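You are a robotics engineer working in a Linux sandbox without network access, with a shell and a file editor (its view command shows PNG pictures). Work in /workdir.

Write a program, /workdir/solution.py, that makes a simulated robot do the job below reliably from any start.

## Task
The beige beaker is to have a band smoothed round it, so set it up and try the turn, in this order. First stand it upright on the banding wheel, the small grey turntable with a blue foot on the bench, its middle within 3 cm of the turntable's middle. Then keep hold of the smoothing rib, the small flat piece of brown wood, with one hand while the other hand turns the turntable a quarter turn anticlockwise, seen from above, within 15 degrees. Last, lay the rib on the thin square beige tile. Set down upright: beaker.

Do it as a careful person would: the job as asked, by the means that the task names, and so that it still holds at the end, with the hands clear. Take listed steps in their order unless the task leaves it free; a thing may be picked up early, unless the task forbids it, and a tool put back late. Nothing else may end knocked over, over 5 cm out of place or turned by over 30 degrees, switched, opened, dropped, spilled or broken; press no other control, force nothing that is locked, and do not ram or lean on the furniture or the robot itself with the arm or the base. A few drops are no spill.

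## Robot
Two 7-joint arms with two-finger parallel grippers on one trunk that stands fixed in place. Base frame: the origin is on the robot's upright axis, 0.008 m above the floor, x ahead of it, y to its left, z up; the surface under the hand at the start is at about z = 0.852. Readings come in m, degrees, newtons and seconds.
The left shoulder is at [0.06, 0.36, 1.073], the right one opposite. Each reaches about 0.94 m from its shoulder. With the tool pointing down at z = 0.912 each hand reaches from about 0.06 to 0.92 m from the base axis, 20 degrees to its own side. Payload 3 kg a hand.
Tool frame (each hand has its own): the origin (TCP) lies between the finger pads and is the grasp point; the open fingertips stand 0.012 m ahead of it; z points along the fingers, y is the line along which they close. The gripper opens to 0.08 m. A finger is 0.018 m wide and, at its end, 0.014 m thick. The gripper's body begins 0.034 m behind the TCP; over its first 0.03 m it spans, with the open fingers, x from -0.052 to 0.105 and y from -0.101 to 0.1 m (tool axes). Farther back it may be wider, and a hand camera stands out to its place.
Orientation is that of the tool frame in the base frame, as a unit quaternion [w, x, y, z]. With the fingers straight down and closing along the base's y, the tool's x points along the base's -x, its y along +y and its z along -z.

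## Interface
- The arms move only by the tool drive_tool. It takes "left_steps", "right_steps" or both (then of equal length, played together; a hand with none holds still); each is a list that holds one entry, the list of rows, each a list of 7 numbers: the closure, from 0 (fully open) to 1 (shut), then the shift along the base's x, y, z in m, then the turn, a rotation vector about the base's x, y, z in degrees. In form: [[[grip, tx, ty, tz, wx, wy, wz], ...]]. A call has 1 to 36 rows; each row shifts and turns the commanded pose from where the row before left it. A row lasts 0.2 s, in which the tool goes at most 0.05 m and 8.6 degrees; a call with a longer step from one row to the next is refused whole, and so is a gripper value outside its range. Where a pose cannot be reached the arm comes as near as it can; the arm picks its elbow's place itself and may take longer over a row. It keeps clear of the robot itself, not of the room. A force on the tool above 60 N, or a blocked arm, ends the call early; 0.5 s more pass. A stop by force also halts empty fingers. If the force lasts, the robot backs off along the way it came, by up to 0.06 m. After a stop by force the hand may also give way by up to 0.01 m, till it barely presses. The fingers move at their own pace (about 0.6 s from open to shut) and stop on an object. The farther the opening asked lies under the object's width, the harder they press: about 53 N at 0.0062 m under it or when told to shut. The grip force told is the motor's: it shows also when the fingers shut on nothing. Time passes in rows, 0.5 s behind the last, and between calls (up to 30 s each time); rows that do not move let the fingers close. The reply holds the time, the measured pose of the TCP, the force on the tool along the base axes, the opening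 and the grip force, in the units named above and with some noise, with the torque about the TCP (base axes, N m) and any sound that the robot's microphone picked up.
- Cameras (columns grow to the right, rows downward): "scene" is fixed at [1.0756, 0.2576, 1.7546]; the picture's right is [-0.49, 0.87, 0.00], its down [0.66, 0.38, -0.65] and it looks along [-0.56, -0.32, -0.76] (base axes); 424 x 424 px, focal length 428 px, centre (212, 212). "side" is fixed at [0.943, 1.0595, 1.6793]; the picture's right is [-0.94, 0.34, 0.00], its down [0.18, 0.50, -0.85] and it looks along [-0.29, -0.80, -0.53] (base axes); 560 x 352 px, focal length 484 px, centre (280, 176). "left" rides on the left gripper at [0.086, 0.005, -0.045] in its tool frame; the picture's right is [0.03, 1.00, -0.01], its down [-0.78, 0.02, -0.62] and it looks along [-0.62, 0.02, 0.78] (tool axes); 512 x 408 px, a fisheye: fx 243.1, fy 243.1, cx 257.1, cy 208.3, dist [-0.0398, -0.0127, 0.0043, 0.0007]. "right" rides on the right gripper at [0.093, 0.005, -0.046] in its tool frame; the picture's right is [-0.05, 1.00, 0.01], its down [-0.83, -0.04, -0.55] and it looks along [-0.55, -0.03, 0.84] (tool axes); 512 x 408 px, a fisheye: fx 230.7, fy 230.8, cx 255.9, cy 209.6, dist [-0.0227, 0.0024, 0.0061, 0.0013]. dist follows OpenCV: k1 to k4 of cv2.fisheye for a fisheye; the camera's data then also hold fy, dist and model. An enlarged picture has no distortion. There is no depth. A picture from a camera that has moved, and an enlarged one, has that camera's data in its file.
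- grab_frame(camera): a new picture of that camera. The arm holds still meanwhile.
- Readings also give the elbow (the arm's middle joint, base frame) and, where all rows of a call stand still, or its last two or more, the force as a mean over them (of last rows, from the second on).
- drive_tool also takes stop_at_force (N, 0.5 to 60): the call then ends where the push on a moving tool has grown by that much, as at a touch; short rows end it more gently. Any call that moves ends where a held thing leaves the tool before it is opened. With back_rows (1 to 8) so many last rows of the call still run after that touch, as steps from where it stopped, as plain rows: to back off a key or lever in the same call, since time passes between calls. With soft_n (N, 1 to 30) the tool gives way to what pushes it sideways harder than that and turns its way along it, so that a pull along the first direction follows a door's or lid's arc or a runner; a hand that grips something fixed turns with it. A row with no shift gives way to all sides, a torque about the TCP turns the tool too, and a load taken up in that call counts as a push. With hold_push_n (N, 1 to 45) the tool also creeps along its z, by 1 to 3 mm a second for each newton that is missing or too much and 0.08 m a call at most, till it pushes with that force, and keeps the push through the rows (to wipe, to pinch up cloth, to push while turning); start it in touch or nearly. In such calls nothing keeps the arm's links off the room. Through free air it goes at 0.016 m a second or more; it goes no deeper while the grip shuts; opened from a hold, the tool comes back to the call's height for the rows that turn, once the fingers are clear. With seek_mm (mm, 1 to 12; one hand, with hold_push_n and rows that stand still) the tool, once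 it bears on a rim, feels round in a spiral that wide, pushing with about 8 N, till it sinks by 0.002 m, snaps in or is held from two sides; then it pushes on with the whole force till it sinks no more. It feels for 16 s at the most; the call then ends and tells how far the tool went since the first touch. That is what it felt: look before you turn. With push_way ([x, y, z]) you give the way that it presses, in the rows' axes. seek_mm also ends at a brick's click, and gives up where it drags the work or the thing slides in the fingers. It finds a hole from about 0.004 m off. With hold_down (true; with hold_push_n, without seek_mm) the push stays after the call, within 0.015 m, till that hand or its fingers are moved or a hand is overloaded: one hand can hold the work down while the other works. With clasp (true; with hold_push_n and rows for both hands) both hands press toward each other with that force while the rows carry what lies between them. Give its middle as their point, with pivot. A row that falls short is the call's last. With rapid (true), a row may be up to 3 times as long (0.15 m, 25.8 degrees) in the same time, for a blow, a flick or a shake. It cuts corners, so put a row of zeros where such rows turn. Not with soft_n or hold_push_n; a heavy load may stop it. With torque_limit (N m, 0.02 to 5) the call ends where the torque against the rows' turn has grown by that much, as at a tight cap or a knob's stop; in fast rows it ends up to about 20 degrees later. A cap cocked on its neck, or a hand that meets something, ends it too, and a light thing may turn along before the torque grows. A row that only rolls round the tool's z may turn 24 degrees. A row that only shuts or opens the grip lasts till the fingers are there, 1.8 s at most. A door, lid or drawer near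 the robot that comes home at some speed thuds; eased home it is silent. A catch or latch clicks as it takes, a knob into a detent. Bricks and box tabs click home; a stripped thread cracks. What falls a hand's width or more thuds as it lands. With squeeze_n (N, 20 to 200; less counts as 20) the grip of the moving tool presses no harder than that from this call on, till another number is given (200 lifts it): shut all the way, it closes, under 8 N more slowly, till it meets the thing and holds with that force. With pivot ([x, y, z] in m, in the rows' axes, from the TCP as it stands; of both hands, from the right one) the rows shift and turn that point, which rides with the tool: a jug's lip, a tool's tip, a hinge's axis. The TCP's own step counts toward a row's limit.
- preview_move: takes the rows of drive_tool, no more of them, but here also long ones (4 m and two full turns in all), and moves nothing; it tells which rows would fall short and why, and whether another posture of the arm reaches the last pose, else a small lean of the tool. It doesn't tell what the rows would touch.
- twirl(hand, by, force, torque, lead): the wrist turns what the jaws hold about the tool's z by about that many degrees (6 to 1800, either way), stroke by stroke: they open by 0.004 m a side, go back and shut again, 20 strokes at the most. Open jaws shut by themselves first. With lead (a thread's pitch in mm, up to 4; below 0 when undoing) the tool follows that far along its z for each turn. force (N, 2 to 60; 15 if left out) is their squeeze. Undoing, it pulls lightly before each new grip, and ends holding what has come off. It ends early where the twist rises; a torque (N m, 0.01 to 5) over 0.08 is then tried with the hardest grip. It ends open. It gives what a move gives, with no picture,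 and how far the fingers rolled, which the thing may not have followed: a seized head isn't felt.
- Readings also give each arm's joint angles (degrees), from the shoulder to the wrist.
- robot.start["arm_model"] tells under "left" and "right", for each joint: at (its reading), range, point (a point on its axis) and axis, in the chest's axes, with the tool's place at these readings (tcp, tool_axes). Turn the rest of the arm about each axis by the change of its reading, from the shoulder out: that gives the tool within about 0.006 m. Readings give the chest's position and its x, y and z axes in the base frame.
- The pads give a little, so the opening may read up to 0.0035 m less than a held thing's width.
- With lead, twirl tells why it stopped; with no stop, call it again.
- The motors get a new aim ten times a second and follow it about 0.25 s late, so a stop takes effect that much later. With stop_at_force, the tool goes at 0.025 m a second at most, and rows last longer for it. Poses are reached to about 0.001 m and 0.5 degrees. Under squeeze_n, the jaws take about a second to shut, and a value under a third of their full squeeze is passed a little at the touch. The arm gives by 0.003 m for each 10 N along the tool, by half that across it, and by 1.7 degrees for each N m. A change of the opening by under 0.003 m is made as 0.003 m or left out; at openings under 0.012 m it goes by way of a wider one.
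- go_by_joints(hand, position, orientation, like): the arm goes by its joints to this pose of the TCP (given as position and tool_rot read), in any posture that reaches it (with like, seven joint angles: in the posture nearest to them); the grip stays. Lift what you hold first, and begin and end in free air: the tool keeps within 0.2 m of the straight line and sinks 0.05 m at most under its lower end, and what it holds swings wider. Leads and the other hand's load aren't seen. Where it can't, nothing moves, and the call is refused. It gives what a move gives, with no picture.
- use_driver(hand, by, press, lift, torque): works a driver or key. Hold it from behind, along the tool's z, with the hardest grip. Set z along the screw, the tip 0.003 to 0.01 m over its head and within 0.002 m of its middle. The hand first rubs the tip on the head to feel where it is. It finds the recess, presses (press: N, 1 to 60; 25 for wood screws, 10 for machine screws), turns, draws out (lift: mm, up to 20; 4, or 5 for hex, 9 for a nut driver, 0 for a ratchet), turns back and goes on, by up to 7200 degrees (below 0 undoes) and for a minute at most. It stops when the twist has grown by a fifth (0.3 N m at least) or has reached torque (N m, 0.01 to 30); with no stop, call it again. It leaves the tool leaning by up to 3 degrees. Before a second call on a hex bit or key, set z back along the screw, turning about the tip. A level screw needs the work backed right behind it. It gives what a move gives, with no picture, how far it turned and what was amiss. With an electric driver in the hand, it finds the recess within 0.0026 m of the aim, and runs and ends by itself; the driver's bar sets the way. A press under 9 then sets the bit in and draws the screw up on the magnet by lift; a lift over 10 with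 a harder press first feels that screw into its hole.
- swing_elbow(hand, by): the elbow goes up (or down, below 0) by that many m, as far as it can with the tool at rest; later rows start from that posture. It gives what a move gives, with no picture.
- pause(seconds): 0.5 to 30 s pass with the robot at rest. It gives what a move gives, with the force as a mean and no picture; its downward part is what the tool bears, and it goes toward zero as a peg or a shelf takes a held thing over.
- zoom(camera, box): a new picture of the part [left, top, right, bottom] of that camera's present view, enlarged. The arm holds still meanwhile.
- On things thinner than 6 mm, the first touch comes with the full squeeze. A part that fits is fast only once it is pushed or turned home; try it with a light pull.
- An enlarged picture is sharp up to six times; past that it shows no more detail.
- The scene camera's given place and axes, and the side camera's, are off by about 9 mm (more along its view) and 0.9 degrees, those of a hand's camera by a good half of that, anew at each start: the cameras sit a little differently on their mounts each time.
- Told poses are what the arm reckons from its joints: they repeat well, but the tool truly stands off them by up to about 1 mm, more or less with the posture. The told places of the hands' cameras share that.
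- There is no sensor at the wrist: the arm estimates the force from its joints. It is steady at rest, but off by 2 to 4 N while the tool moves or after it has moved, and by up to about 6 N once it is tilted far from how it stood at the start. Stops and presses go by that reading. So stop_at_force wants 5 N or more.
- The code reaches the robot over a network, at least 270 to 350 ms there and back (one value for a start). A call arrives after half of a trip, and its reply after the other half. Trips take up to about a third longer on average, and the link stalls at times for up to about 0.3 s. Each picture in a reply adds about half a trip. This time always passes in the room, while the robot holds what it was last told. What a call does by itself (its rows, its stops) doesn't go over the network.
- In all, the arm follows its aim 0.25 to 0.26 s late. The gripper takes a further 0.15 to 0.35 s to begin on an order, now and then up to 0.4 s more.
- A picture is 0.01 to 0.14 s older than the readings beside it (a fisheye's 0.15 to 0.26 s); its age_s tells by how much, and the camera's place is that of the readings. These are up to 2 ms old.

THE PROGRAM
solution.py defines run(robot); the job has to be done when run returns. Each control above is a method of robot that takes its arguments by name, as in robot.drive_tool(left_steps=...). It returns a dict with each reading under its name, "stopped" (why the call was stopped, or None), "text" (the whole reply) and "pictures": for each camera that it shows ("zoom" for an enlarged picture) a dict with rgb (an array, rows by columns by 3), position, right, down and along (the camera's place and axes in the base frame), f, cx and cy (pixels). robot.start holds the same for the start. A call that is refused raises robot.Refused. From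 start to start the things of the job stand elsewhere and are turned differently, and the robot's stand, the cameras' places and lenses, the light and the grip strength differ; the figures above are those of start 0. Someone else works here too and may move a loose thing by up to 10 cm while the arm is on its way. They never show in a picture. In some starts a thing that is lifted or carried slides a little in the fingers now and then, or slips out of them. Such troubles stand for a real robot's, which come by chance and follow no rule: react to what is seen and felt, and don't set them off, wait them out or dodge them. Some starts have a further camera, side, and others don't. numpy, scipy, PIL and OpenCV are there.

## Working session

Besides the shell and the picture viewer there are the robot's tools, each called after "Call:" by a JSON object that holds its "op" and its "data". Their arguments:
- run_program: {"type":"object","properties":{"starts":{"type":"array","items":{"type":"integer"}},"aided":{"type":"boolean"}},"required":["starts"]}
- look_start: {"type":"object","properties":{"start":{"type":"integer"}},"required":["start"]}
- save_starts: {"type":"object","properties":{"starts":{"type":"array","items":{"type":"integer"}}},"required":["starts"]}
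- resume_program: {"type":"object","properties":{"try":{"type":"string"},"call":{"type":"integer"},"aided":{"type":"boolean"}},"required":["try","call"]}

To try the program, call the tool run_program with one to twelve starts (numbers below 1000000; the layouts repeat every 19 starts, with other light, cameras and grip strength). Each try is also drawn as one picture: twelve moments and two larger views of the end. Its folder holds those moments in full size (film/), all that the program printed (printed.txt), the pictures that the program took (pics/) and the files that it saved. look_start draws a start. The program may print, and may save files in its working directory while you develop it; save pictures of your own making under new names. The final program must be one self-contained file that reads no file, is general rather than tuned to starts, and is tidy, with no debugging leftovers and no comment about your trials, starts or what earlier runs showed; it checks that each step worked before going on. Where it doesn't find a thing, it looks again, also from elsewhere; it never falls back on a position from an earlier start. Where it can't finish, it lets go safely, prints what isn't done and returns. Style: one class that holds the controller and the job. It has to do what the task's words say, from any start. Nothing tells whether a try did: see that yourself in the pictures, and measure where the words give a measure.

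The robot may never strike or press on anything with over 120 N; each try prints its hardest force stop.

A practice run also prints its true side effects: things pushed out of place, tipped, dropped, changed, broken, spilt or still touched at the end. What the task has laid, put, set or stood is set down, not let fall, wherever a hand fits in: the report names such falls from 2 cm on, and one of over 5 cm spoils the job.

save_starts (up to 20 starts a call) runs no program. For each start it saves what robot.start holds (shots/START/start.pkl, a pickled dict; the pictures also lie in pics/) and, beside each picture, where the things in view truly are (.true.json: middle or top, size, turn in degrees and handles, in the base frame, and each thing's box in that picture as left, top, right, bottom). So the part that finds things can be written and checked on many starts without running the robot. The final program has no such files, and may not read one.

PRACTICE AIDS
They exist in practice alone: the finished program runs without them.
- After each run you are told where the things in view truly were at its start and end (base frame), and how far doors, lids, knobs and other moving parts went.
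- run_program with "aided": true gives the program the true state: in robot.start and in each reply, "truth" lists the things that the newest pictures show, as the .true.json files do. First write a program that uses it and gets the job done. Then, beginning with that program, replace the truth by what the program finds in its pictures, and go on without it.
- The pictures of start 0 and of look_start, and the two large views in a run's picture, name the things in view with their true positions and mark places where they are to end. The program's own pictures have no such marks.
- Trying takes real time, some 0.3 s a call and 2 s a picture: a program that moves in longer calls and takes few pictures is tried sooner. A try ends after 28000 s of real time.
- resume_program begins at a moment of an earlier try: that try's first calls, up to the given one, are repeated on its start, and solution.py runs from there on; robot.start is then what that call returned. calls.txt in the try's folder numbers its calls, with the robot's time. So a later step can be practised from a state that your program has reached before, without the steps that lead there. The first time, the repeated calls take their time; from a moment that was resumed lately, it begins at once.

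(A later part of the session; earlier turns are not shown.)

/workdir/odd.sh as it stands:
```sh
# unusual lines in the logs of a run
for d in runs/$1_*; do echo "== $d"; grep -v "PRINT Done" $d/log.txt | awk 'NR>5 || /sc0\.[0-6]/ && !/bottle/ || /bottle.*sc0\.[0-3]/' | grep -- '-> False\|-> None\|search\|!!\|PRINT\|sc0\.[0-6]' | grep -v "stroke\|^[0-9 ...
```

Call:
{"op": "run_program", "data": {"starts": [43,44,45,46,47,48,49,50,51,52,53,54]}}

```text
start 43: the program ran to its end; ended at 168 s after 75 calls; force stops 0; side effects: none; picture: runs/010_start43/film.png
truly, at the start (base frame, m): biscuit beaker middle [0.354, -0.108, 0.913], turned -173.0 degrees; banding wheel top [0.785, -0.228, 0.929], turned -100.0 degrees; wooden rib middle [0.359, 0.335, 0.868], turned -159.0 degrees; banding wheel top middle [0.785, -0.228, 0.921], turned to -0.0 degrees (shut 0.0, open 360.0); large biscuit tile middle [0.62, -0.163, 0.871], turned -5.0 degrees; wooden paddle middle [0.807, 0.102, 0.873], turned 19.0 degrees; slim clay bottle middle [0.886, 0.331, 0.995]
truly, at the end (base frame, m): biscuit beaker middle [0.785, -0.227, 0.977], turned -143.0 degrees; banding wheel top [0.785, -0.228, 0.929], turned -11.0 degrees; wooden rib middle [0.611, -0.162, 0.88], turned 166.0 degrees; banding wheel top middle [0.785, -0.228, 0.921], turned to 89.1 degrees (shut 0.0, open 360.0); large biscuit tile middle [0.621, -0.164, 0.871], turned -5.0 degrees; banding wheel middle [0.785, -0.228, 0.886], turned -100.0 degrees; round throwing sponge middle [0.921, -0.045, 0.88]; wooden paddle middle [0.807, 0.102, 0.873], turned 19.0 degrees; tile drawer middle [0.414, -0.071, 0.735], slid to 0.0622 (shut 0.0, open 0.32)
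truly, parts that move: banding wheel top turns from 0 (shut) to 360 (open) degrees: -0 at the start, -0.9 to 91.7 on the way, 89.1 at the end; tile drawer slides from 0 (shut) to 320 (open) mm: 62.2 at the start, 62.2 to 62.2 on the way, 62.2 at the end; stamp drawer slides from 0 (shut) to 320 (open) mm: 0 at the start, 0 to 0 on the way, 0 at the end

start 44: the program ran to its end; ended at 141 s after 64 calls; force stops 0; side effects: none; picture: runs/010_start44/film.png
truly, at the start (base frame, m): biscuit beaker middle [0.425, 0.021, 0.912], turned 31.0 degrees; banding wheel top [0.719, -0.306, 0.928], turned -74.0 degrees; wooden rib middle [0.529, 0.312, 0.867], turned -160.0 degrees; banding wheel top middle [0.719, -0.306, 0.92], turned to -0.0 degrees (shut 0.0, open 360.0); large biscuit tile middle [0.618, -0.136, 0.87], turned 166.0 degrees; banding wheel middle [0.719, -0.306, 0.885], turned -74.0 degrees; slim clay bottle middle [0.827, 0.257, 0.994]; wooden paddle middle [0.726, 0.042, 0.872], turned -14.0 degrees
truly, at the end (base frame, m): biscuit beaker middle [0.719, -0.306, 0.975], turned 77.0 degrees; banding wheel top [0.719, -0.306, 0.928], turned 18.0 degrees; wooden rib middle [0.619, -0.138, 0.878], turned 136.0 degrees; banding wheel top middle [0.719, -0.306, 0.92], turned to 91.9 degrees (shut 0.0, open 360.0); large biscuit tile middle [0.618, -0.136, 0.87], turned 166.0 degrees; banding wheel middle [0.719, -0.306, 0.885], turned -74.0 degrees; wooden paddle middle [0.726, 0.042, 0.872], turned -14.0 degrees; round throwing sponge middle [0.842, -0.121, 0.878]
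truly, parts that move: banding wheel top turns from 0 (shut) to 360 (open) degrees: -0 at the start, -0 to 92.3 on the way, 91.9 at the end

start 45: the program ran to its end; ended at 165 s after 74 calls; force stops 0; side effects: none; picture: runs/010_start45/film.png
truly, at the start (base frame, m): biscuit beaker middle [0.366, 0.125, 0.9], turned -8.0 degrees; banding wheel top [0.794, -0.105, 0.915], turned -80.0 degrees; wooden rib middle [0.511, 0.145, 0.855], turned -130.0 degrees; banding wheel top middle [0.794, -0.105, 0.908], turned to -0.0 degrees (shut 0.0, open 360.0); large biscuit tile middle [0.726, 0.092, 0.858], turned 83.0 degrees; banding wheel middle [0.794, -0.105, 0.873], turned -80.0 degrees; wooden paddle middle [0.802, 0.228, 0.86], turned -16.0 degrees
truly, at the end (base frame, m): biscuit beaker middle [0.793, -0.107, 0.963], turned 96.0 degrees; banding wheel top [0.794, -0.105, 0.915], turned 11.0 degrees; wooden rib middle [0.725, 0.093, 0.866], turned 136.0 degrees; banding wheel top middle [0.794, -0.105, 0.908], turned to 91.0 degrees (shut 0.0, open 360.0); large biscuit tile middle [0.726, 0.091, 0.858], turned 83.0 degrees
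truly, parts that move: banding wheel top turns from 0 (shut) to 360 (open) degrees: -0 at the start, -0 to 91.2 on the way, 91 at the end; tile drawer slides from 0 (shut) to 320 (open) mm: 0 at the start, 0 to 0 on the way, 0 at the end; stamp drawer slides from 0 (shut) to 320 (open) mm: 26.1 at the start, 26.1 to 26.1 on the way, 26.1 at the end

start 46: the program ran to its end; ended at 143 s after 71 calls; force stops 0; side effects: none; picture: runs/010_start46/film.png
truly, at the start (base frame, m): biscuit beaker middle [0.447, -0.173, 0.913], turned 147.0 degrees; banding wheel top [0.812, -0.159, 0.928], turned -83.0 degrees; wooden rib middle [0.516, 0.427, 0.868], turned -26.0 degrees; banding wheel top middle [0.812, -0.159, 0.921], turned to -0.0 degrees (shut 0.0, open 360.0); large biscuit tile middle [0.464, 0.081, 0.871], turned 9.0 degrees; wooden paddle middle [0.724, 0.152, 0.873], turned 22.0 degrees; slim clay bottle middle [0.856, 0.427, 0.995]
truly, at the end (base frame, m): biscuit beaker middle [0.81, -0.159, 0.976], turned -60.0 degrees; banding wheel top [0.812, -0.159, 0.928], turned 9.0 degrees; wooden rib middle [0.465, 0.082, 0.879], turned -29.0 degrees; banding wheel top middle [0.812, -0.159, 0.921], turned to 91.6 degrees (shut 0.0, open 360.0); large biscuit tile middle [0.464, 0.081, 0.871], turned 9.0 degrees; banding wheel middle [0.812, -0.159, 0.886], turned -83.0 degrees; round throwing sponge middle [0.924, 0.055, 0.879]; grey clay ball middle [0.624, 0.749, 0.895]
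truly, parts that move: banding wheel top turns from 0 (shut) to 360 (open) degrees: -0 at the start, -0.2 to 92.2 on the way, 91.6 at the end; tile drawer slides from 0 (shut) to 320 (open) mm: 0 at the start, 0 to 0 on the way, 0 at the end; stamp drawer slides from 0 (shut) to 320 (open) mm: 0 at the start, 0 to 0 on the way, 0 at the end

start 47: the program ran to its end; ended at 176 s after 80 calls; force stops 0; side effects: none; picture: runs/010_start47/film.png
truly, at the start (base frame, m): biscuit beaker middle [0.323, 0.171, 0.906], turned 132.0 degrees; banding wheel top [0.74, -0.143, 0.922], turned -79.0 degrees; wooden rib middle [0.561, 0.376, 0.861], turned -175.0 degrees; banding wheel top middle [0.74, -0.143, 0.914], turned to -0.0 degrees (shut 0.0, open 360.0); large biscuit tile middle [0.529, 0.0, 0.864], turned 112.0 degrees; banding wheel middle [0.74, -0.143, 0.879], turned -79.0 degrees; wooden paddle middle [0.727, 0.15, 0.866], turned -73.0 degrees
truly, at the end (base frame, m): biscuit beaker middle [0.736, -0.142, 0.97], turned 163.0 degrees; banding wheel top [0.74, -0.143, 0.922], turned 11.0 degrees; wooden rib middle [0.528, 0.0, 0.872], turned 136.0 degrees; banding wheel top middle [0.74, -0.143, 0.914], turned to 90.3 degrees (shut 0.0, open 360.0); large biscuit tile middle [0.529, 0.0, 0.864], turned 112.0 degrees; grey clay ball middle [0.649, 0.762, 0.888]
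truly, parts that move: banding wheel top turns from 0 (shut) to 360 (open) degrees: -0 at the start, -0 to 91.1 on the way, 90.3 at the end

start 48: the program ran to its end; ended at 160 s after 68 calls; force stops 0; side effects: none; picture: runs/010_start48/film.png
truly, at the start (base frame, m): biscuit beaker middle [0.339, 0.117, 0.904], turned -75.0 degrees; banding wheel top [0.765, -0.137, 0.92], turned -76.0 degrees; wooden rib middle [0.646, 0.472, 0.86], turned -56.0 degrees; banding wheel top middle [0.765, -0.137, 0.912], turned to -0.0 degrees (shut 0.0, open 360.0); large biscuit tile middle [0.558, -0.132, 0.862], turned -39.0 degrees; wooden paddle middle [0.69, 0.238, 0.865], turned 21.0 degrees; slim clay bottle middle [0.892, 0.429, 0.986]; banding wheel middle [0.765, -0.137, 0.878], turned -76.0 degrees
truly, at the end (base frame, m): biscuit beaker middle [0.765, -0.136, 0.968], turned -31.0 degrees; banding wheel top [0.765, -0.137, 0.92], turned 14.0 degrees; wooden rib middle [0.56, -0.131, 0.871], turned -30.0 degrees; banding wheel top middle [0.765, -0.137, 0.912], turned to 90.1 degrees (shut 0.0, open 360.0); large biscuit tile middle [0.558, -0.132, 0.862], turned -39.0 degrees
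truly, parts that move: banding wheel top turns from 0 (shut) to 360 (open) degrees: -0 at the start, -0.3 to 91 on the way, 90.1 at the end; tile drawer slides from 0 (shut) to 320 (open) mm: 0 at the start, 0 to 0 on the way, 0 at the end

start 49: the program ran to its end; ended at 188 s after 90 calls; force stops 0; side effects: none; picture: runs/010_start49/film.png
truly, at the start (base frame, m): biscuit beaker middle [0.397, 0.125, 0.905], turned -129.0 degrees; banding wheel top [0.823, -0.209, 0.92], turned -81.0 degrees; wooden rib middle [0.643, 0.343, 0.86], turned 89.0 degrees; banding wheel top middle [0.823, -0.209, 0.912], turned to -0.0 degrees (shut 0.0, open 360.0); large biscuit tile middle [0.629, -0.174, 0.862], turned -79.0 degrees; wooden paddle middle [0.717, 0.153, 0.864], turned 41.0 degrees; slim clay bottle middle [0.892, 0.359, 0.986]; banding wheel middle [0.823, -0.209, 0.878], turned -81.0 degrees
truly, at the end (base frame, m): biscuit beaker middle [0.821, -0.21, 0.968], turned -20.0 degrees; banding wheel top [0.823, -0.209, 0.92], turned 10.0 degrees; wooden rib middle [0.627, -0.173, 0.871], turned 135.0 degrees; banding wheel top middle [0.823, -0.209, 0.912], turned to 90.7 degrees (shut 0.0, open 360.0); large biscuit tile middle [0.629, -0.174, 0.862], turned -79.0 degrees; banding wheel middle [0.823, -0.209, 0.878], turned -81.0 degrees; round throwing sponge middle [0.951, -0.014, 0.871]; wooden paddle middle [0.717, 0.153, 0.864], turned 41.0 degrees
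truly, parts that move: banding wheel top turns from 0 (shut) to 360 (open) degrees: -0 at the start, -1.8 to 91.5 on the way, 90.7 at the end; tile drawer slides from 0 (shut) to 320 (open) mm: 0 at the start, 0 to 0 on the way, 0 at the end; stamp drawer slides from 0 (shut) to 320 (open) mm: 31.5 at the start, 31.5 to 31.5 on the way, 31.5 at the end

start 50: the program ran to its end; ended at 147 s after 66 calls; force stops 0; side effects: none; picture: runs/010_start50/film.png
truly, at the start (base frame, m): biscuit beaker middle [0.52, -0.101, 0.907], turned 4.0 degrees; banding wheel top [0.822, -0.275, 0.923], turned -94.0 degrees; wooden rib middle [0.497, 0.265, 0.863], turned -110.0 degrees; banding wheel top middle [0.822, -0.275, 0.915], turned to -0.0 degrees (shut 0.0, open 360.0); large biscuit tile middle [0.655, -0.177, 0.865], turned 93.0 degrees; wooden paddle middle [0.781, 0.082, 0.867], turned -77.0 degrees
truly, at the end (base frame, m): biscuit beaker middle [0.821, -0.276, 0.971], turned 123.0 degrees; banding wheel top [0.822, -0.275, 0.923], turned -5.0 degrees; wooden rib middle [0.648, -0.17, 0.874], turned 135.0 degrees; banding wheel top middle [0.822, -0.275, 0.915], turned to 89.5 degrees (shut 0.0, open 360.0); large biscuit tile middle [0.655, -0.178, 0.865], turned 93.0 degrees; banding wheel middle [0.822, -0.275, 0.881], turned -94.0 degrees; wooden paddle middle [0.781, 0.082, 0.867], turned -77.0 degrees; tile drawer middle [0.525, -0.077, 0.729], slid to 0.0 (shut 0.0, open 0.32); round throwing sponge middle [0.971, -0.092, 0.874]
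truly, parts that move: banding wheel top turns from 0 (shut) to 360 (open) degrees: -0 at the start, -0.2 to 90.9 on the way, 89.5 at the end; tile drawer slides from 0 (shut) to 320 (open) mm: 0 at the start, 0 to 0 on the way, 0 at the end

start 51: the program ran to its end; ended at 182 s after 84 calls; force stops 1, the hardest at 60 N; side effects: none; picture: runs/010_start51/film.png
truly, at the start (base frame, m): biscuit beaker middle [0.386, 0.133, 0.907], turned -65.0 degrees; banding wheel top [0.786, -0.24, 0.922], turned -99.0 degrees; wooden rib middle [0.52, 0.209, 0.862], turned -121.0 degrees; banding wheel top middle [0.786, -0.24, 0.915], turned to -0.0 degrees (shut 0.0, open 360.0); large biscuit tile middle [0.8, -0.079, 0.865], turned 169.0 degrees; wooden paddle middle [0.727, 0.136, 0.867], turned 9.0 degrees; slim clay bottle middle [0.885, 0.322, 0.989]; banding wheel middle [0.786, -0.24, 0.88], turned -99.0 degrees
truly, at the end (base frame, m): biscuit beaker middle [0.784, -0.24, 0.97], turned 2.0 degrees; banding wheel top [0.786, -0.24, 0.922], turned -6.0 degrees; wooden rib middle [0.801, -0.068, 0.873], turned 121.0 degrees; banding wheel top middle [0.786, -0.24, 0.915], turned to 92.8 degrees (shut 0.0, open 360.0); large biscuit tile middle [0.8, -0.079, 0.865], turned 169.0 degrees; round throwing sponge middle [0.912, -0.055, 0.873]; banding wheel middle [0.786, -0.24, 0.88], turned -99.0 degrees; wooden paddle middle [0.727, 0.136, 0.867], turned 9.0 degrees; slim clay bottle middle [0.885, 0.322, 0.989]
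truly, parts that move: banding wheel top turns from 0 (shut) to 360 (open) degrees: -0 at the start, -3.6 to 92.8 on the way, 92.8 at the end; tile drawer slides from 0 (shut) to 320 (open) mm: 38.2 at the start, 38.2 to 38.2 on the way, 38.2 at the end; stamp drawer slides from 0 (shut) to 320 (open) mm: 0 at the start, 0 to 0 on the way, 0 at the end

start 52: the program ran to its end; ended at 170 s after 76 calls; force stops 0; side effects: none; picture: runs/010_start52/film.png
truly, at the start (base frame, m): biscuit beaker middle [0.338, -0.217, 0.907], turned -109.0 degrees; banding wheel top [0.743, -0.318, 0.923], turned -88.0 degrees; wooden rib middle [0.387, 0.197, 0.862], turned 21.0 degrees; banding wheel top middle [0.743, -0.318, 0.915], turned to -0.0 degrees (shut 0.0, open 360.0); large biscuit tile middle [0.534, -0.257, 0.865], turned -108.0 degrees; wooden paddle middle [0.751, 0.011, 0.867], turned -28.0 degrees; tile drawer middle [0.417, -0.137, 0.729], slid to 0.0276 (shut 0.0, open 0.32); banding wheel middle [0.743, -0.318, 0.88], turned -88.0 degrees
truly, at the end (base frame, m): biscuit beaker middle [0.742, -0.316, 0.97], turned -30.0 degrees; banding wheel top [0.743, -0.318, 0.923], turned 4.0 degrees; wooden rib middle [0.534, -0.257, 0.873], turned -60.0 degrees; banding wheel top middle [0.743, -0.318, 0.915], turned to 91.5 degrees (shut 0.0, open 360.0); large biscuit tile middle [0.534, -0.257, 0.865], turned -108.0 degrees; banding wheel middle [0.743, -0.318, 0.88], turned -88.0 degrees; tile drawer middle [0.417, -0.137, 0.729], slid to 0.0276 (shut 0.0, open 0.32); wooden paddle middle [0.751, 0.011, 0.867], turned -28.0 degrees; round throwing sponge middle [0.89, -0.147, 0.873]
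truly, parts that move: banding wheel top turns from 0 (shut) to 360 (open) degrees: -0 at the start, -0.4 to 91.7 on the way, 91.5 at the end; tile drawer slides from 0 (shut) to 320 (open) mm: 27.6 at the start, 27.6 to 27.6 on the way, 27.6 at the end; stamp drawer slides from 0 (shut) to 320 (open) mm: 0 at the start, 0 to 0 on the way, 0 at the end

start 53: the program ran to its end; ended at 161 s after 69 calls; force stops 0; side effects: none; picture: runs/010_start53/film.png
truly, at the start (base frame, m): biscuit beaker middle [0.283, -0.111, 0.908], turned -33.0 degrees; banding wheel top [0.72, -0.185, 0.923], turned -80.0 degrees; wooden rib middle [0.464, 0.178, 0.863], turned -151.0 degrees; banding wheel top middle [0.72, -0.185, 0.916], turned to -0.0 degrees (shut 0.0, open 360.0); large biscuit tile middle [0.585, -0.029, 0.866], turned -91.0 degrees; wooden paddle middle [0.704, 0.116, 0.868], turned 3.0 degrees; banding wheel middle [0.72, -0.185, 0.881], turned -80.0 degrees; slim clay bottle middle [0.878, 0.377, 0.99]; round throwing sponge middle [0.875, -0.001, 0.874]
truly, at the end (base frame, m): biscuit beaker middle [0.719, -0.183, 0.971], turned 9.0 degrees; banding wheel top [0.72, -0.185, 0.923], turned 12.0 degrees; wooden rib middle [0.588, -0.029, 0.874], turned 152.0 degrees; banding wheel top middle [0.72, -0.185, 0.916], turned to 91.8 degrees (shut 0.0, open 360.0); large biscuit tile middle [0.586, -0.03, 0.866], turned -91.0 degrees
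truly, parts that move: banding wheel top turns from 0 (shut) to 360 (open) degrees: -0 at the start, -0 to 92.1 on the way, 91.8 at the end

start 54: the program ran to its end; ended at 142 s after 70 calls; force stops 0; side effects: none; picture: runs/010_start54/film.png
truly, at the start (base frame, m): biscuit beaker middle [0.634, -0.196, 0.908], turned 31.0 degrees; banding wheel top [0.816, -0.173, 0.924], turned -86.0 degrees; wooden rib middle [0.484, 0.363, 0.863], turned 58.0 degrees; banding wheel top middle [0.816, -0.173, 0.916], turned to -0.0 degrees (shut 0.0, open 360.0); large biscuit tile middle [0.52, 0.009, 0.866], turned 94.0 degrees; wooden paddle middle [0.806, 0.127, 0.868], turned -70.0 degrees; tile drawer middle [0.499, -0.029, 0.73], slid to 0.0 (shut 0.0, open 0.32); slim clay bottle middle [0.893, 0.388, 0.99]
truly, at the end (base frame, m): biscuit beaker middle [0.816, -0.173, 0.972], turned 61.0 degrees; banding wheel top [0.816, -0.173, 0.924], turned 5.0 degrees; wooden rib middle [0.521, 0.008, 0.874], turned -29.0 degrees; banding wheel top middle [0.816, -0.173, 0.916], turned to 90.3 degrees (shut 0.0, open 360.0); large biscuit tile middle [0.521, 0.008, 0.866], turned 94.0 degrees
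truly, parts that move: banding wheel top turns from 0 (shut) to 360 (open) degrees: -0 at the start, -1 to 91.4 on the way, 90.3 at the end; tile drawer slides from 0 (shut) to 320 (open) mm: 0 at the start, 0 to 0 on the way, 0 at the end; stamp drawer slides from 0 (shut) to 320 (open) mm: 58 at the start, 58 to 58 on the way, 58 at the end
```

```bash
cd /workdir && sh odd.sh 010 150 14
```

```text
== runs/010_start43
35  confirm beaker -> False <beaker [0.354, -0.107, 0.913] yaw19 lean0 s1.01 sc0.87> p10 
35  search beaker 0.1800 -> <beaker [0.388, -0.023, 0.914] yaw1 lean0 s1.01 sc0.62> p10,11,12 
35  search beaker inf -> <beaker [0.388, -0.023, 0.914] yaw-3 lean0 s1.01 sc0.61> p10,11,12 
45  search beaker 0.1800 -> <beaker [0.389, -0.023, 0.914] yaw-1 lean0 s1.01 sc0.87> p13,14,15 
144  confirm rib -> True <rib [0.609, -0.161, 0.88] yaw165 lean0 s1.03 sc0.65> p24 
     !! left hand out of reach, approached as far as the arm can:row 5 (row 5: the arm is stretched; short by 0.02 m and 0.0 degrees) [0.624 -0.164 1.
     !! left hand out of reach, approached as far as the arm can:row 1 (row 1: the arm is stretched; short by 0.007 m and 0.0 degrees) [0.623 -0.164 1
     !! left hand out of reach, approached as far as the arm can:row 1 (row 1: the arm is stretched; short by 0.007 m and 0.0 degrees) [0.622 -0.163 1
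     !! right hand out of reach, approached as far as the arm can:row 16 (row 16: the arm would meet the other arm; short by 0.027 m and 1.0 degrees) 
     !! right hand out of reach, approached as far as the arm can:row 1 (row 1: the arm would meet the other arm; short by 0.01 m and 0.0 degrees) [0.
     !! right hand out of reach, approached as far as the arm can:row 1 (row 1: the arm would meet the other arm; short by 0.01 m and 0.0 degrees) [0.
   !! left hand out of reach, approached as far as the arm can:row 1 (row 1: the arm is stretched; short by 0.009 m and 0.0 degrees) [0.620 -0.161 1.1
   !! left hand out of reach, approached as far as the arm can:row 1 (row 1: the arm is stretched; short by 0.008 m and 0.0 degrees) [0.618 -0.160 1.1
   !! left hand out of reach, approached as far as the arm can:row 1 (row 1: the arm is stretched; short by 0.007 m and 0.0 degrees) [0.616 -0.159 1.1
== runs/010_start44
12 search bottle -> <bottle [1.012, 0.532, 0.994] yaw1 lean0 s1.00 sc0.26> p0,1,2,3,4,5,6,7,8,9 
     !! left hand out of reach, approached as far as the arm can:row 6 (row 6: the arm is stretched; short by 0.005 m and 0.0 degrees) [0.618 -0.136 1
     !! left hand out of reach, approached as far as the arm can:row 1 (row 1: the arm is stretched; short by 0.007 m and 0.0 degrees) [0.617 -0.136 1
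     !! left hand out of reach, approached as far as the arm can:row 1 (row 1: the arm is stretched; short by 0.008 m and 0.0 degrees) [0.616 -0.135 1
   !! left hand out of reach, approached as far as the arm can:row 1 (row 1: the arm is stretched; short by 0.005 m and 0.0 degrees) [0.616 -0.134 1.1
   !! left hand out of reach, approached as far as the arm can:row 1 (row 1: the arm is stretched; short by 0.006 m and 0.0 degrees) [0.615 -0.134 1.1
   !! left hand out of reach, approached as far as the arm can:row 1 (row 1: the arm is stretched; short by 0.006 m and 0.0 degrees) [0.614 -0.133 1.1
== runs/010_start45
36  confirm beaker -> False <beaker [0.366, 0.127, 0.9] yaw0 lean0 s1.00 sc0.81> p10 
36  search beaker 0.1800 -> <beaker [0.394, 0.189, 0.9] yaw-17 lean0 s1.00 sc0.79> p10,11,12 
     !! right hand out of reach, approached as far as the arm can:row 20 (row 20: the arm is stretched; short by 0.016 m and 1.0 degrees) [0.757 -0.13
     !! right hand out of reach, approached as far as the arm can:row 1 (row 1: the arm is stretched; short by 0.005 m and 0.0 degrees) [0.757 -0.128 
     !! right hand out of reach, approached as far as the arm can:row 1 (row 1: the arm is stretched; short by 0.012 m and 0.0 degrees) [0.756 -0.125 
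   !! right hand out of reach, approached as far as the arm can:row 4 (row 4: the arm is stretched; short by 0.007 m and 0.0 degrees) [0.762 -0.116 1.
   !! right hand out of reach, approached as far as the arm can:row 1 (row 1: the arm is stretched; short by 0.008 m and 0.0 degrees) [0.761 -0.117 1.
   !! right hand out of reach, approached as far as the arm can:row 1 (row 1: the arm is stretched; short by 0.007 m and 0.0 degrees) [0.761 -0.117 1.
       !! right hand out of reach, approached as far as the arm can:row 2 (row 2: the arm is stretched; short by 0.009 m and 0.0 degrees) [0.759 -0.11
       !! right hand out of reach, approached as far as the arm can:row 1 (row 1: the arm is stretched; short by 0.006 m and 0.0 degrees) [0.758 -0.11
     !! right hand out of reach, approached as far as the arm can:row 20 (row 20: the arm is stretched; short by 0.013 m and 1.0 degrees) [0.759 -0.12
     !! right hand out of reach, approached as far as the arm can:row 1 (row 1: the arm is stretched; short by 0.011 m and 0.0 degrees) [0.759 -0.126 
     !! right hand out of reach, approached as far as the arm can:row 1 (row 1: the arm is stretched; short by 0.01 m and 0.0 degrees) [0.758 -0.125 1
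== runs/010_start46
     !! right hand out of reach, approached as far as the arm can:row 18 (row 18: the arm is stretched; short by 0.018 m and 1.0 degrees) [0.770 -0.19
     !! right hand out of reach, approached as far as the arm can:row 1 (row 1: the arm is stretched; short by 0.005 m and 0.0 degrees) [0.770 -0.193 
     !! right hand out of reach, approached as far as the arm can:row 1 (row 1: the arm is stretched; short by 0.012 m and 1.0 degrees) [0.769 -0.191 
   !! right hand out of reach, approached as far as the arm can:row 4 (row 4: the arm is stretched; short by 0.025 m and 0.0 degrees) [0.782 -0.167 1.
   !! right hand out of reach, approached as far as the arm can:row 1 (row 1: the arm is stretched; short by 0.008 m and 0.0 degrees) [0.781 -0.168 1.
   !! right hand out of reach, approached as far as the arm can:row 1 (row 1: the arm is stretched; short by 0.006 m and 0.0 degrees) [0.780 -0.168 1.
       !! right hand out of reach, approached as far as the arm can:row 1 (row 1: the arm is stretched; short by 0.006 m and 0.0 degrees) [0.779 -0.16
       !! right hand out of reach, approached as far as the arm can:row 1 (row 1: the arm is stretched; short by 0.006 m and 0.0 degrees) [0.778 -0.16
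       !! right hand out of reach, approached as far as the arm can:row 1 (row 1: the arm is stretched; short by 0.011 m and 0.0 degrees) [0.777 -0.17
   !! right hand out of reach, approached as far as the arm can:row 4 (row 4: the arm is stretched; short by 0.015 m and 0.0 degrees) [0.778 -0.167 1.
   !! right hand out of reach, approached as far as the arm can:row 1 (row 1: the arm is stretched; short by 0.011 m and 0.0 degrees) [0.776 -0.168 1.
   !! right hand out of reach, approached as far as the arm can:row 1 (row 1: the arm is stretched; short by 0.011 m and 0.0 degrees) [0.776 -0.168 1.
   !! right hand out of reach, approached as far as the arm can:row 1 (row 1: the arm is stretched; short by 0.009 m and 0.0 degrees) [0.775 -0.168 1.
   !! right hand out of reach, approached as far as the arm can:row 1 (row 1: the arm is stretched; short by 0.008 m and 0.0 degrees) [0.774 -0.169 1.
== runs/010_start47
85  confirm beaker -> False <beaker [0.742, -0.142, 0.969] yaw-32 lean0 s1.00 sc0.90> p14 
85  search beaker 0.1800 -> <beaker [0.756, -0.169, 0.969] yaw21 lean0 s1.00 sc0.97> p14,15,16 
== runs/010_start48
32  confirm beaker -> False <beaker [0.339, 0.118, 0.905] yaw9 lean0 s1.01 sc0.79> p10 
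32  search beaker 0.1800 -> <beaker [0.379, 0.055, 0.905] yaw-3 lean0 s0.99 sc0.65> p10,11,12 
32  search beaker inf -> <beaker [0.379, 0.055, 0.905] yaw-3 lean0 s0.99 sc0.65> p10,11,12 
42  search beaker 0.1800 -> <beaker [0.381, 0.051, 0.905] yaw-7 lean0 s1.01 sc0.89> p13,14,15 
== runs/010_start49
11 search rib -> <rib [0.603, -0.139, 0.859] yaw-170 lean0 s0.85 sc0.48> p0,1,2,3,4,5,6,7,8,9 
38 search wheel -> <wheel [0.826, -0.207, 0.917] yaw21 lean0 s1.01 sc0.84> p0,1,2,3,4,5,6,7,8,9,10,11,12,13,14,15 
38 search tile -> <tile [0.63, -0.174, 0.862] yaw101 lean0 s0.99 sc0.92> p0,1,2,3,4,5,6,7,8,9,10,11,12,13,14,15 
38 search beaker -> <beaker [0.396, 0.125, 0.905] yaw-12 lean0 s1.00 sc0.87> p0,1,2,3,4,5,6,7,8,9,10,11,12,13,14,15 
38 search rib -> <rib [0.585, -0.159, 0.86] yaw-79 lean0 s0.85 sc0.45> p0,1,2,3,4,5,6,7,8,9,10,11,12,13,14,15 
38 search bottle -> <bottle [0.892, 0.36, 0.987] yaw-3 lean0 s0.98 sc0.61> p0,1,2,3,4,5,6,7,8,9,10,11,12,13,14,15 
38 search rib 0.1800 -> <rib [0.0, 0.0, 0.0] yaw0 lean0 s1.00 sc0.00> p16,17,18 
38 search rib inf -> <rib [0.64, 0.345, 0.86] yaw90 lean0 s0.99 sc0.79> p16,17,18 
     !! right hand out of reach, approached as far as the arm can:row 17 (row 17: the arm is stretched; short by 0.007 m and 0.0 degrees) [0.781 -0.23
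     !! right hand out of reach, approached as far as the arm can:row 1 (row 1: the arm is stretched; short by 0.008 m and 0.0 degrees) [0.781 -0.231 
     !! right hand out of reach, approached as far as the arm can:row 1 (row 1: the arm is stretched; short by 0.009 m and 0.0 degrees) [0.782 -0.231 
   !! right hand out of reach, approached as far as the arm can:row 4 (row 4: the arm is stretched; short by 0.022 m and 0.0 degrees) [0.795 -0.216 1.
   !! right hand out of reach, approached as far as the arm can:row 1 (row 1: the arm is stretched; short by 0.006 m and 0.0 degrees) [0.794 -0.216 1.
   !! right hand out of reach, approached as far as the arm can:row 1 (row 1: the arm is stretched; short by 0.005 m and 0.0 degrees) [0.793 -0.215 1.
== runs/010_start50
     !! left hand out of reach, approached as far as the arm can:row 3 (row 3: the arm is stretched; short by 0.029 m and 0.0 degrees) [0.648 -0.170 1
     !! left hand out of reach, approached as far as the arm can:row 2 (row 2: the arm is stretched; short by 0.025 m and 0.0 degrees) [0.647 -0.167 1
     !! left hand out of reach, approached as far as the arm can:row 1 (row 1: the arm is stretched; short by 0.007 m and 0.0 degrees) [0.647 -0.166 1
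     !! right hand out of reach, approached as far as the arm can:row 20 (row 20: the arm would meet the other arm; short by 0.032 m and 0.0 degrees) 
     !! right hand out of reach, approached as far as the arm can:row 3 (row 3: the arm would meet the other arm; short by 0.012 m and 0.0 degrees) [0
     !! right hand out of reach, approached as far as the arm can:row 1 (row 1: the arm would meet the other arm; short by 0.012 m and 0.0 degrees) [0
   !! left hand out of reach, approached as far as the arm can:row 1 (row 1: the arm is stretched; short by 0.005 m and 0.0 degrees) [0.646 -0.166 1.0
   !! left hand out of reach, approached as far as the arm can:row 1 (row 1: the arm is stretched; short by 0.007 m and 0.0 degrees) [0.645 -0.165 1.0
   !! left hand out of reach, approached as far as the arm can:row 1 (row 1: the arm is stretched; short by 0.008 m and 0.0 degrees) [0.644 -0.164 1.0
== runs/010_start51
11 search beaker -> <beaker [0.386, 0.133, 0.907] yaw9 lean0 s1.01 sc0.63> p0,1,2,3,4,5,6,7,8,9 
     !! stops so far:1, the hardest at 60 N stopped in row 17 (left hand):the force on the tool passed its limit at 60 N (the readings are from after 
   !! stops so far:1, the hardest at 60 N [0.522 0.210 0.873 58 -0 -0]
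     !! stops so far:1, the hardest at 60 N [0.521 0.210 0.873 58 -0 -0]
   !! stops so far:1, the hardest at 60 N [0.521 0.211 0.915 58 -0 -0]
     !! stops so far:1, the hardest at 60 N [0.460 0.250 0.915 61 -0 -0]
     !! stops so far:1, the hardest at 60 N [0.753 -0.245 1.076 10 0 0]
     !! stops so far:1, the hardest at 60 N [0.704 -0.195 0.965 -27 -19 0]
     !! stops so far:1, the hardest at 60 N [0.704 -0.194 0.938 -27 -19 0]
   !! stops so far:1, the hardest at 60 N [0.750 -0.326 0.937 67 -19 -0] [0.460 0.250 0.915 61 -0 -0]
   !! stops so far:1, the hardest at 60 N [0.750 -0.326 0.965 66 -19 0]
     !! stops so far:1, the hardest at 60 N [0.756 -0.245 1.076 10 -0 -0]
   !! stops so far:1, the hardest at 60 N [0.379 -0.599 1.189 -20 0 0]
116  choose left -> None
== runs/010_start52
12 search beaker -> <beaker [0.336, -0.218, 0.905] yaw-2 lean0 s1.01 sc0.68> p0,1,2,3,4,5,6,7,8,9 
12 search bottle -> <bottle [0.71, 0.592, 0.987] yaw2 lean0 s1.00 sc0.29> p0,1,2,3,4,5,6,7,8,9 
36  confirm beaker -> False <beaker [0.336, -0.218, 0.905] yaw-2 lean0 s1.01 sc0.68> p10 
36  search beaker 0.1800 -> <beaker [0.4, -0.292, 0.905] yaw14 lean0 s1.00 sc0.61> p10,11,12 
36  search beaker inf -> <beaker [0.4, -0.292, 0.905] yaw4 lean0 s1.00 sc0.61> p10,11,12 
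47  search beaker 0.1800 -> <beaker [0.401, -0.292, 0.905] yaw-18 lean0 s1.00 sc0.84> p13,14,15 
     !! left hand out of reach, approached as far as the arm can:row 5 (row 5: the arm is stretched; short by 0.029 m and 0.0 degrees) [0.531 -0.255 1
     !! left hand out of reach, approached as far as the arm can:row 1 (row 1: the arm is stretched; short by 0.009 m and 0.0 degrees) [0.532 -0.255 1
     !! left hand out of reach, approached as far as the arm can:row 1 (row 1: the arm is stretched; short by 0.008 m and 0.0 degrees) [0.530 -0.254 1
     !! right hand out of reach, approached as far as the arm can:row 14 (row 14: the arm would meet the other arm; short by 0.007 m and 0.0 degrees) 
     !! right hand out of reach, approached as far as the arm can:row 3 (row 3: the arm would meet the other arm; short by 0.025 m and 0.0 degrees) [0
     !! right hand out of reach, approached as far as the arm can:row 1 (row 1: the arm would meet the other arm; short by 0.011 m and 0.0 degrees) [0
   !! left hand out of reach, approached as far as the arm can:row 1 (row 1: the arm is stretched; short by 0.007 m and 0.0 degrees) [0.529 -0.253 1.0
   !! left hand out of reach, approached as far as the arm can:row 1 (row 1: the arm is stretched; short by 0.007 m and 0.0 degrees) [0.529 -0.252 1.0
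== runs/010_start53
70  confirm rib -> False <rib [0.465, 0.18, 0.864] yaw-151 lean0 s0.99 sc0.91> p13 
70  search rib 0.1800 -> <rib [0.473, 0.124, 0.864] yaw-151 lean0 s1.00 sc0.60> p13,14,15 
70  search rib inf -> <rib [0.473, 0.124, 0.864] yaw-151 lean0 s1.00 sc0.60> p13,14,15 
78  search rib 0.1800 -> <rib [0.476, 0.091, 0.864] yaw-152 lean0 s0.99 sc0.91> p16,17,18 
== runs/010_start54
     !! right hand out of reach, approached as far as the arm can:row 18 (row 18: the arm is stretched; short by 0.009 m and 0.0 degrees) [0.774 -0.20
     !! right hand out of reach, approached as far as the arm can:row 1 (row 1: the arm is stretched; short by 0.011 m and 0.0 degrees) [0.774 -0.203 
     !! right hand out of reach, approached as far as the arm can:row 1 (row 1: the arm is stretched; short by 0.009 m and 0.0 degrees) [0.774 -0.200 
   !! right hand out of reach, approached as far as the arm can:row 4 (row 4: the arm is stretched; short by 0.013 m and 0.0 degrees) [0.781 -0.180 1.
   !! right hand out of reach, approached as far as the arm can:row 1 (row 1: the arm is stretched; short by 0.008 m and 0.0 degrees) [0.779 -0.180 1.
   !! right hand out of reach, approached as far as the arm can:row 1 (row 1: the arm is stretched; short by 0.008 m and 0.0 degrees) [0.778 -0.181 1.
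       !! right hand out of reach, approached as far as the arm can:row 1 (row 1: the arm is stretched; short by 0.007 m and 0.0 degrees) [0.777 -0.18
       !! right hand out of reach, approached as far as the arm can:row 1 (row 1: the arm is stretched; short by 0.005 m and 0.0 degrees) [0.775 -0.18
       !! right hand out of reach, approached as far as the arm can:row 1 (row 1: the arm is stretched; short by 0.01 m and 0.0 degrees) [0.774 -0.183
     !! right hand out of reach, approached as far as the arm can:row 1 (row 1: the arm is stretched; short by 0.007 m and 0.0 degrees) [0.775 -0.182 
     !! right hand out of reach, approached as far as the arm can:row 1 (row 1: the arm is stretched; short by 0.006 m and 0.0 degrees) [0.776 -0.183 
     !! right hand out of reach, approached as far as the arm can:row 1 (row 1: the arm is stretched; short by 0.004 m and 0.0 degrees) [0.776 -0.183 
   !! right hand out of reach, approached as far as the arm can:row 1 (row 1: the arm is stretched; short by 0.009 m and 0.0 degrees) [0.775 -0.183 1.
   !! right hand out of reach, approached as far as the arm can:row 1 (row 1: the arm is stretched; short by 0.007 m and 0.0 degrees) [0.774 -0.184 1.
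```

```bash
cd /workdir && cut -c1-210 runs/010_start51/log.txt
```

```text
11 search wheel -> <wheel [0.789, -0.239, 0.921] yaw6 lean0 s1.01 sc0.76> p0,1,2,3,4,5,6,7,8,9 
11 search tile -> <tile [0.802, -0.08, 0.865] yaw-11 lean0 s0.97 sc0.77> p0,1,2,3,4,5,6,7,8,9 
11 search beaker -> <beaker [0.386, 0.133, 0.907] yaw9 lean0 s1.01 sc0.63> p0,1,2,3,4,5,6,7,8,9 
11 search rib -> <rib [0.521, 0.209, 0.863] yaw-122 lean0 s0.98 sc0.88> p0,1,2,3,4,5,6,7,8,9 
11 search bottle -> <bottle [0.886, 0.322, 0.99] yaw-5 lean0 s0.98 sc0.58> p0,1,2,3,4,5,6,7,8,9 
PRINT Done: find the things.
30   travel left [0.380 0.600 1.190 20 0 0] -> True [-18 -30 -15 130  -8  80 -10]
30  choose right -> plan[0.355 0.151 0.936 60 0 -5]
35  travel right [0.355 0.151 0.998 60 0 -5] -> True [ 31  14  32 114 -15  55  11]
35  confirm beaker -> True <beaker [0.386, 0.135, 0.907] yaw6 lean0 s0.99 sc0.97> p10 
41  feel right [0.356 0.153 0.936 60 0 -5] 0.0060 -> True [0.355 0.153 0.936 60 -0 -5]
43  set_fingers right 0 -> 0.0069
45 grasp right beaker rim_grasps -> True
45  choose right -> plan[0.771 -0.209 0.999 30 -0 -5]
52  travel right [0.771 -0.209 1.029 30 -0 -5] -> True [  5  34  12  76 -12  68 -11]
52  confirm wheel -> True <wheel [0.788, -0.239, 0.921] yaw4 lean0 s1.00 sc0.89> p11 
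56  feel right [0.770 -0.209 0.985 30 -0 -5] 0.0360 -> True [0.771 -0.209 1.006 30 -0 -5]
58  set_fingers right 0.0289 -> 0.0290
60  confirm beaker -> True <beaker [0.788, -0.237, 0.97] yaw-44 lean0 s1.00 sc1.00> p12 
60 put right middle wheel -> True
PRINT Done: stand the beaker on the wheel.
66   travel right [0.380 -0.600 1.190 -20 0 0] -> True [-28 -29  -7 130  -3  79 -14]
66  choose left -> plan[0.521 0.209 0.872 58 0 0]
71  travel left [0.521 0.209 0.927 58 0 0] -> True [ -5   2  23 140  -2  38  78]
71  confirm rib -> True <rib [0.521, 0.21, 0.863] yaw-122 lean0 s0.99 sc0.98> p13 
     !! stops so far:1, the hardest at 60 N stopped in row 17 (left hand):the force on the tool passed its limit at 60 N (the readings are from after the stop); the [0.521 0.210 0.872 58 0 -0]
77  feel left [0.521 0.210 0.858 58 0 0] 0.0185 -> True [0.521 0.210 0.872 58 0 -0]
   !! stops so far:1, the hardest at 60 N [0.522 0.210 0.873 58 -0 -0]
     !! stops so far:1, the hardest at 60 N [0.521 0.210 0.873 58 -0 -0]
80  set_fingers left 0 -> 0.0483
   !! stops so far:1, the hardest at 60 N [0.521 0.211 0.915 58 -0 -0]
81 grasp left rib edge_grasps -> True
     !! stops so far:1, the hardest at 60 N [0.460 0.250 0.915 61 -0 -0]
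83  travel left [0.460 0.250 0.915 61 0 0] -> True [ -5  -7  21 153   4  33  73]
     !! stops so far:1, the hardest at 60 N [0.753 -0.245 1.076 10 0 0]
88  travel right [0.753 -0.245 1.076 9 0 0] -> True [ 0 29 12 78 -6 74  3]
88  confirm beaker -> True <beaker [0.787, -0.238, 0.97] yaw-42 lean0 s0.99 sc0.91> p14 
88  confirm wheel -> True <wheel [0.788, -0.24, 0.921] yaw0 lean0 s1.00 sc0.84> p14 
88 wheel_angle -> -4.0000 
88  choose right -> plan[0.704 -0.196 0.936 -28 -19 0]
     !! stops so far:1, the hardest at 60 N [0.704 -0.195 0.965 -27 -19 0]
93  travel right [0.704 -0.196 0.966 -28 -19 0] -> True [ 12  21   4 110 -24  37  61]
93  confirm wheel -> True <wheel [0.791, -0.24, 0.921] yaw10 lean0 s1.00 sc0.74> p15 
     !! stops so far:1, the hardest at 60 N [0.704 -0.194 0.938 -27 -19 0]
96  feel right [0.704 -0.196 0.924 -28 -19 0] 0.0200 -> True [0.704 -0.194 0.938 -27 -19 0]
   !! stops so far:1, the hardest at 60 N [0.750 -0.326 0.937 67 -19 -0] [0.460 0.250 0.915 61 -0 -0]
   !! stops so far:1, the hardest at 60 N [0.750 -0.326 0.965 66 -19 0]
105 stroke 94.0000 -> None
     !! stops so far:1, the hardest at 60 N [0.756 -0.245 1.076 10 -0 -0]
110  travel right [0.756 -0.246 1.076 9 0 0] -> True [-11  32  28  77 -15  75   8]
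110  confirm beaker -> True <beaker [0.785, -0.239, 0.97] yaw-39 lean0 s0.99 sc1.00> p16 
110  confirm wheel -> True <wheel [0.788, -0.24, 0.921] yaw8 lean0 s1.00 sc0.92> p16 
110 wheel_angle -> 93.0000 
PRINT Done: turn the wheel while holding the rib.
   !! stops so far:1, the hardest at 60 N [0.379 -0.599 1.189 -20 0 0]
116 travel right [0.380 -0.600 1.190 -20 0 0] -> True [-44 -29   6 130   3  79 -20]
116  choose left -> None
116 put left near_middle tile -> None
116  choose left -> plan[0.460 0.155 0.873 -30 -0 -0]
     !! stops so far:1, the hardest at 60 N [0.460 0.155 0.903 -30 -0 -0]
120  travel left [0.460 0.155 0.903 -30 -0 -0] -> True [  5   0  22 147   0  32  -3]
   !! stops so far:1, the hardest at 60 N [0.460 0.155 0.903 -30 -0 -0]
     !! stops so far:1, the hardest at 60 N [0.460 0.155 0.873 -30 -0 -0]
124  feel left [0.460 0.155 0.859 -30 -0 -0] 0.0360 -> True [0.460 0.155 0.873 -30 -0 -0]
     !! stops so far:1, the hardest at 60 N [0.460 0.155 0.873 -30 -0 -0]
126  set_fingers left 0.0703 -> 0.0702
   !! stops so far:1, the hardest at 60 N [0.460 0.155 0.948 -30 -0 -0]
128  confirm rib -> True <rib [0.46, 0.155, 0.863] yaw150 lean0 s1.00 sc1.00> p17 
128 put left <lambda> -> True
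       !! stops so far:1, the hardest at 60 N [0.380 0.600 1.189 20 -0 -0]
133   travel left [0.380 0.600 1.190 20 0 0] -> True [-22 -30 -12 130  -6  79 -11]
133  choose right -> plan[0.460 0.155 0.872 -30 0 0]
     !! stops so far:1, the hardest at 60 N [0.459 0.156 0.926 -30 0 0]
141  travel right [0.460 0.155 0.927 -30 0 0] -> True [ 13  36  45 102 -31  55 100]
141  confirm rib -> True <rib [0.46, 0.155, 0.863] yaw150 lean0 s0.99 sc0.98> p18 
   !! stops so far:1, the hardest at 60 N [0.460 0.156 0.926 -30 0 0]
     !! stops so far:1, the hardest at 60 N [0.461 0.157 0.872 -30 0 0]
147  feel right [0.460 0.155 0.858 -30 0 0] 0.0185 -> True [0.461 0.157 0.872 -30 0 0]
   !! stops so far:1, the hardest at 60 N [0.461 0.157 0.873 -30 0 0]
     !! stops so far:1, the hardest at 60 N [0.460 0.157 0.873 -29 0 1]
150  set_fingers right 0 -> 0.0481
   !! stops so far:1, the hardest at 60 N [0.460 0.156 0.915 -30 0 1]
151 grasp right rib edge_grasps -> True
151  choose right -> plan[0.802 -0.070 0.884 -60 0 1]
     !! stops so far:1, the hardest at 60 N [0.803 -0.069 0.914 -59 0 1]
157  travel right [0.802 -0.070 0.914 -60 0 1] -> True [  8  63  28  47 -26  73  89]
157  confirm tile -> True <tile [0.802, -0.08, 0.865] yaw-11 lean0 s1.00 sc1.00> p19 
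   !! stops so far:1, the hardest at 60 N [0.802 -0.068 0.914 -59 0 1]
     !! stops so far:1, the hardest at 60 N [0.802 -0.069 0.885 -59 0 1]
161  feel right [0.802 -0.069 0.870 -60 0 1] 0.0360 -> True [0.802 -0.069 0.885 -59 0 1]
     !! stops so far:1, the hardest at 60 N [0.802 -0.069 0.885 -59 0 1]
163  set_fingers right 0.0701 -> 0.0702
   !! stops so far:1, the hardest at 60 N [0.802 -0.068 0.960 -59 0 1]
165  confirm rib -> True <rib [0.802, -0.069, 0.874] yaw121 lean0 s1.00 sc0.98> p20 
165 put right near_middle tile -> True
PRINT Done: lay the rib on the tile.
     !! right hand out of reach, approached as far as the arm can:row 3 (row 3: the arm is stretched; short by 0.02 m and 0.0 degrees) stops so far:1, the hardest at 60 N [0.800 -0.069 1.017 -60 1 1]
     !! right hand out of reach, approached as far as the arm can:row 1 (row 1: the arm is stretched; short by 0.008 m and 0.0 degrees) stops so far:1, the hardest at 60 N [0.798 -0.070 1.024 -60 0 1]
     !! right hand out of reach, approached as far as the arm can:row 2 (row 2: the arm is stretched; short by 0.027 m and 0.0 degrees) stops so far:1, the hardest at 60 N [0.796 -0.071 1.037 -60 0 1]
170  travel right [0.753 -0.245 1.076 9 0 0] -> False [ 17  63  17  25 -15  92  84]
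170  confirm beaker -> False <beaker [0.785, -0.239, 0.97] yaw-39 lean0 s0.99 sc1.00> p21 
170  search beaker 0.1800 -> <beaker [0.784, -0.24, 0.97] yaw7 lean0 s1.00 sc0.81> p21,22,23 
170  confirm wheel -> True <wheel [0.791, -0.238, 0.921] yaw-6 lean0 s1.01 sc0.56> p21 
170 wheel_angle -> 96.0000 
   !! right hand out of reach, approached as far as the arm can:row 1 (row 1: the arm is stretched; short by 0.006 m and 0.0 degrees) stops so far:1, the hardest at 60 N [0.795 -0.071 1.043 -60 0 1]
   !! right hand out of reach, approached as far as the arm can:row 1 (row 1: the arm is stretched; short by 0.007 m and 0.0 degrees) stops so far:1, the hardest at 60 N [0.794 -0.073 1.049 -60 0 1]
   !! right hand out of reach, approached as far as the arm can:row 1 (row 1: the arm is stretched; short by 0.006 m and 0.0 degrees) stops so far:1, the hardest at 60 N [0.792 -0.073 1.055 -60 0 1]
178 travel right [0.380 -0.600 1.190 -20 0 0] -> False [20 59  6 30 -4 90 82]
178 confirm beaker -> True <beaker [0.784, -0.24, 0.97] yaw4 lean0 s1.00 sc0.91> p24,25 
178 confirm rib -> True <rib [0.803, -0.069, 0.874] yaw121 lean0 s1.00 sc0.92> p24,25 
178 confirm tile -> True <tile [0.799, -0.08, 0.865] yaw-11 lean0 s0.96 sc0.91> p24,25 
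PRINT Done: check that it all holds.
   !! right hand out of reach, approached as far as the arm can:row 1 (row 1: the arm is stretched; short by 0.007 m and 0.0 degrees) stops so far:1, the hardest at 60 N [0.792 -0.073 1.058 -60 0 1]
   !! right hand out of reach, approached as far as the arm can:row 1 (row 1: the arm is stretched; short by 0.008 m and 0.0 degrees) stops so far:1, the hardest at 60 N [0.791 -0.074 1.065 -60 0 1]
   !! right hand out of reach, approached as far as the arm can:row 1 (row 1: the arm is stretched; short by 0.008 m and 0.0 degrees) stops so far:1, the hardest at 60 N [0.788 -0.075 1.071 -60 0 1]
182 travel right [0.380 -0.600 1.190 -20 0 0] -> False [20 58  4 28 -3 92 82]
```

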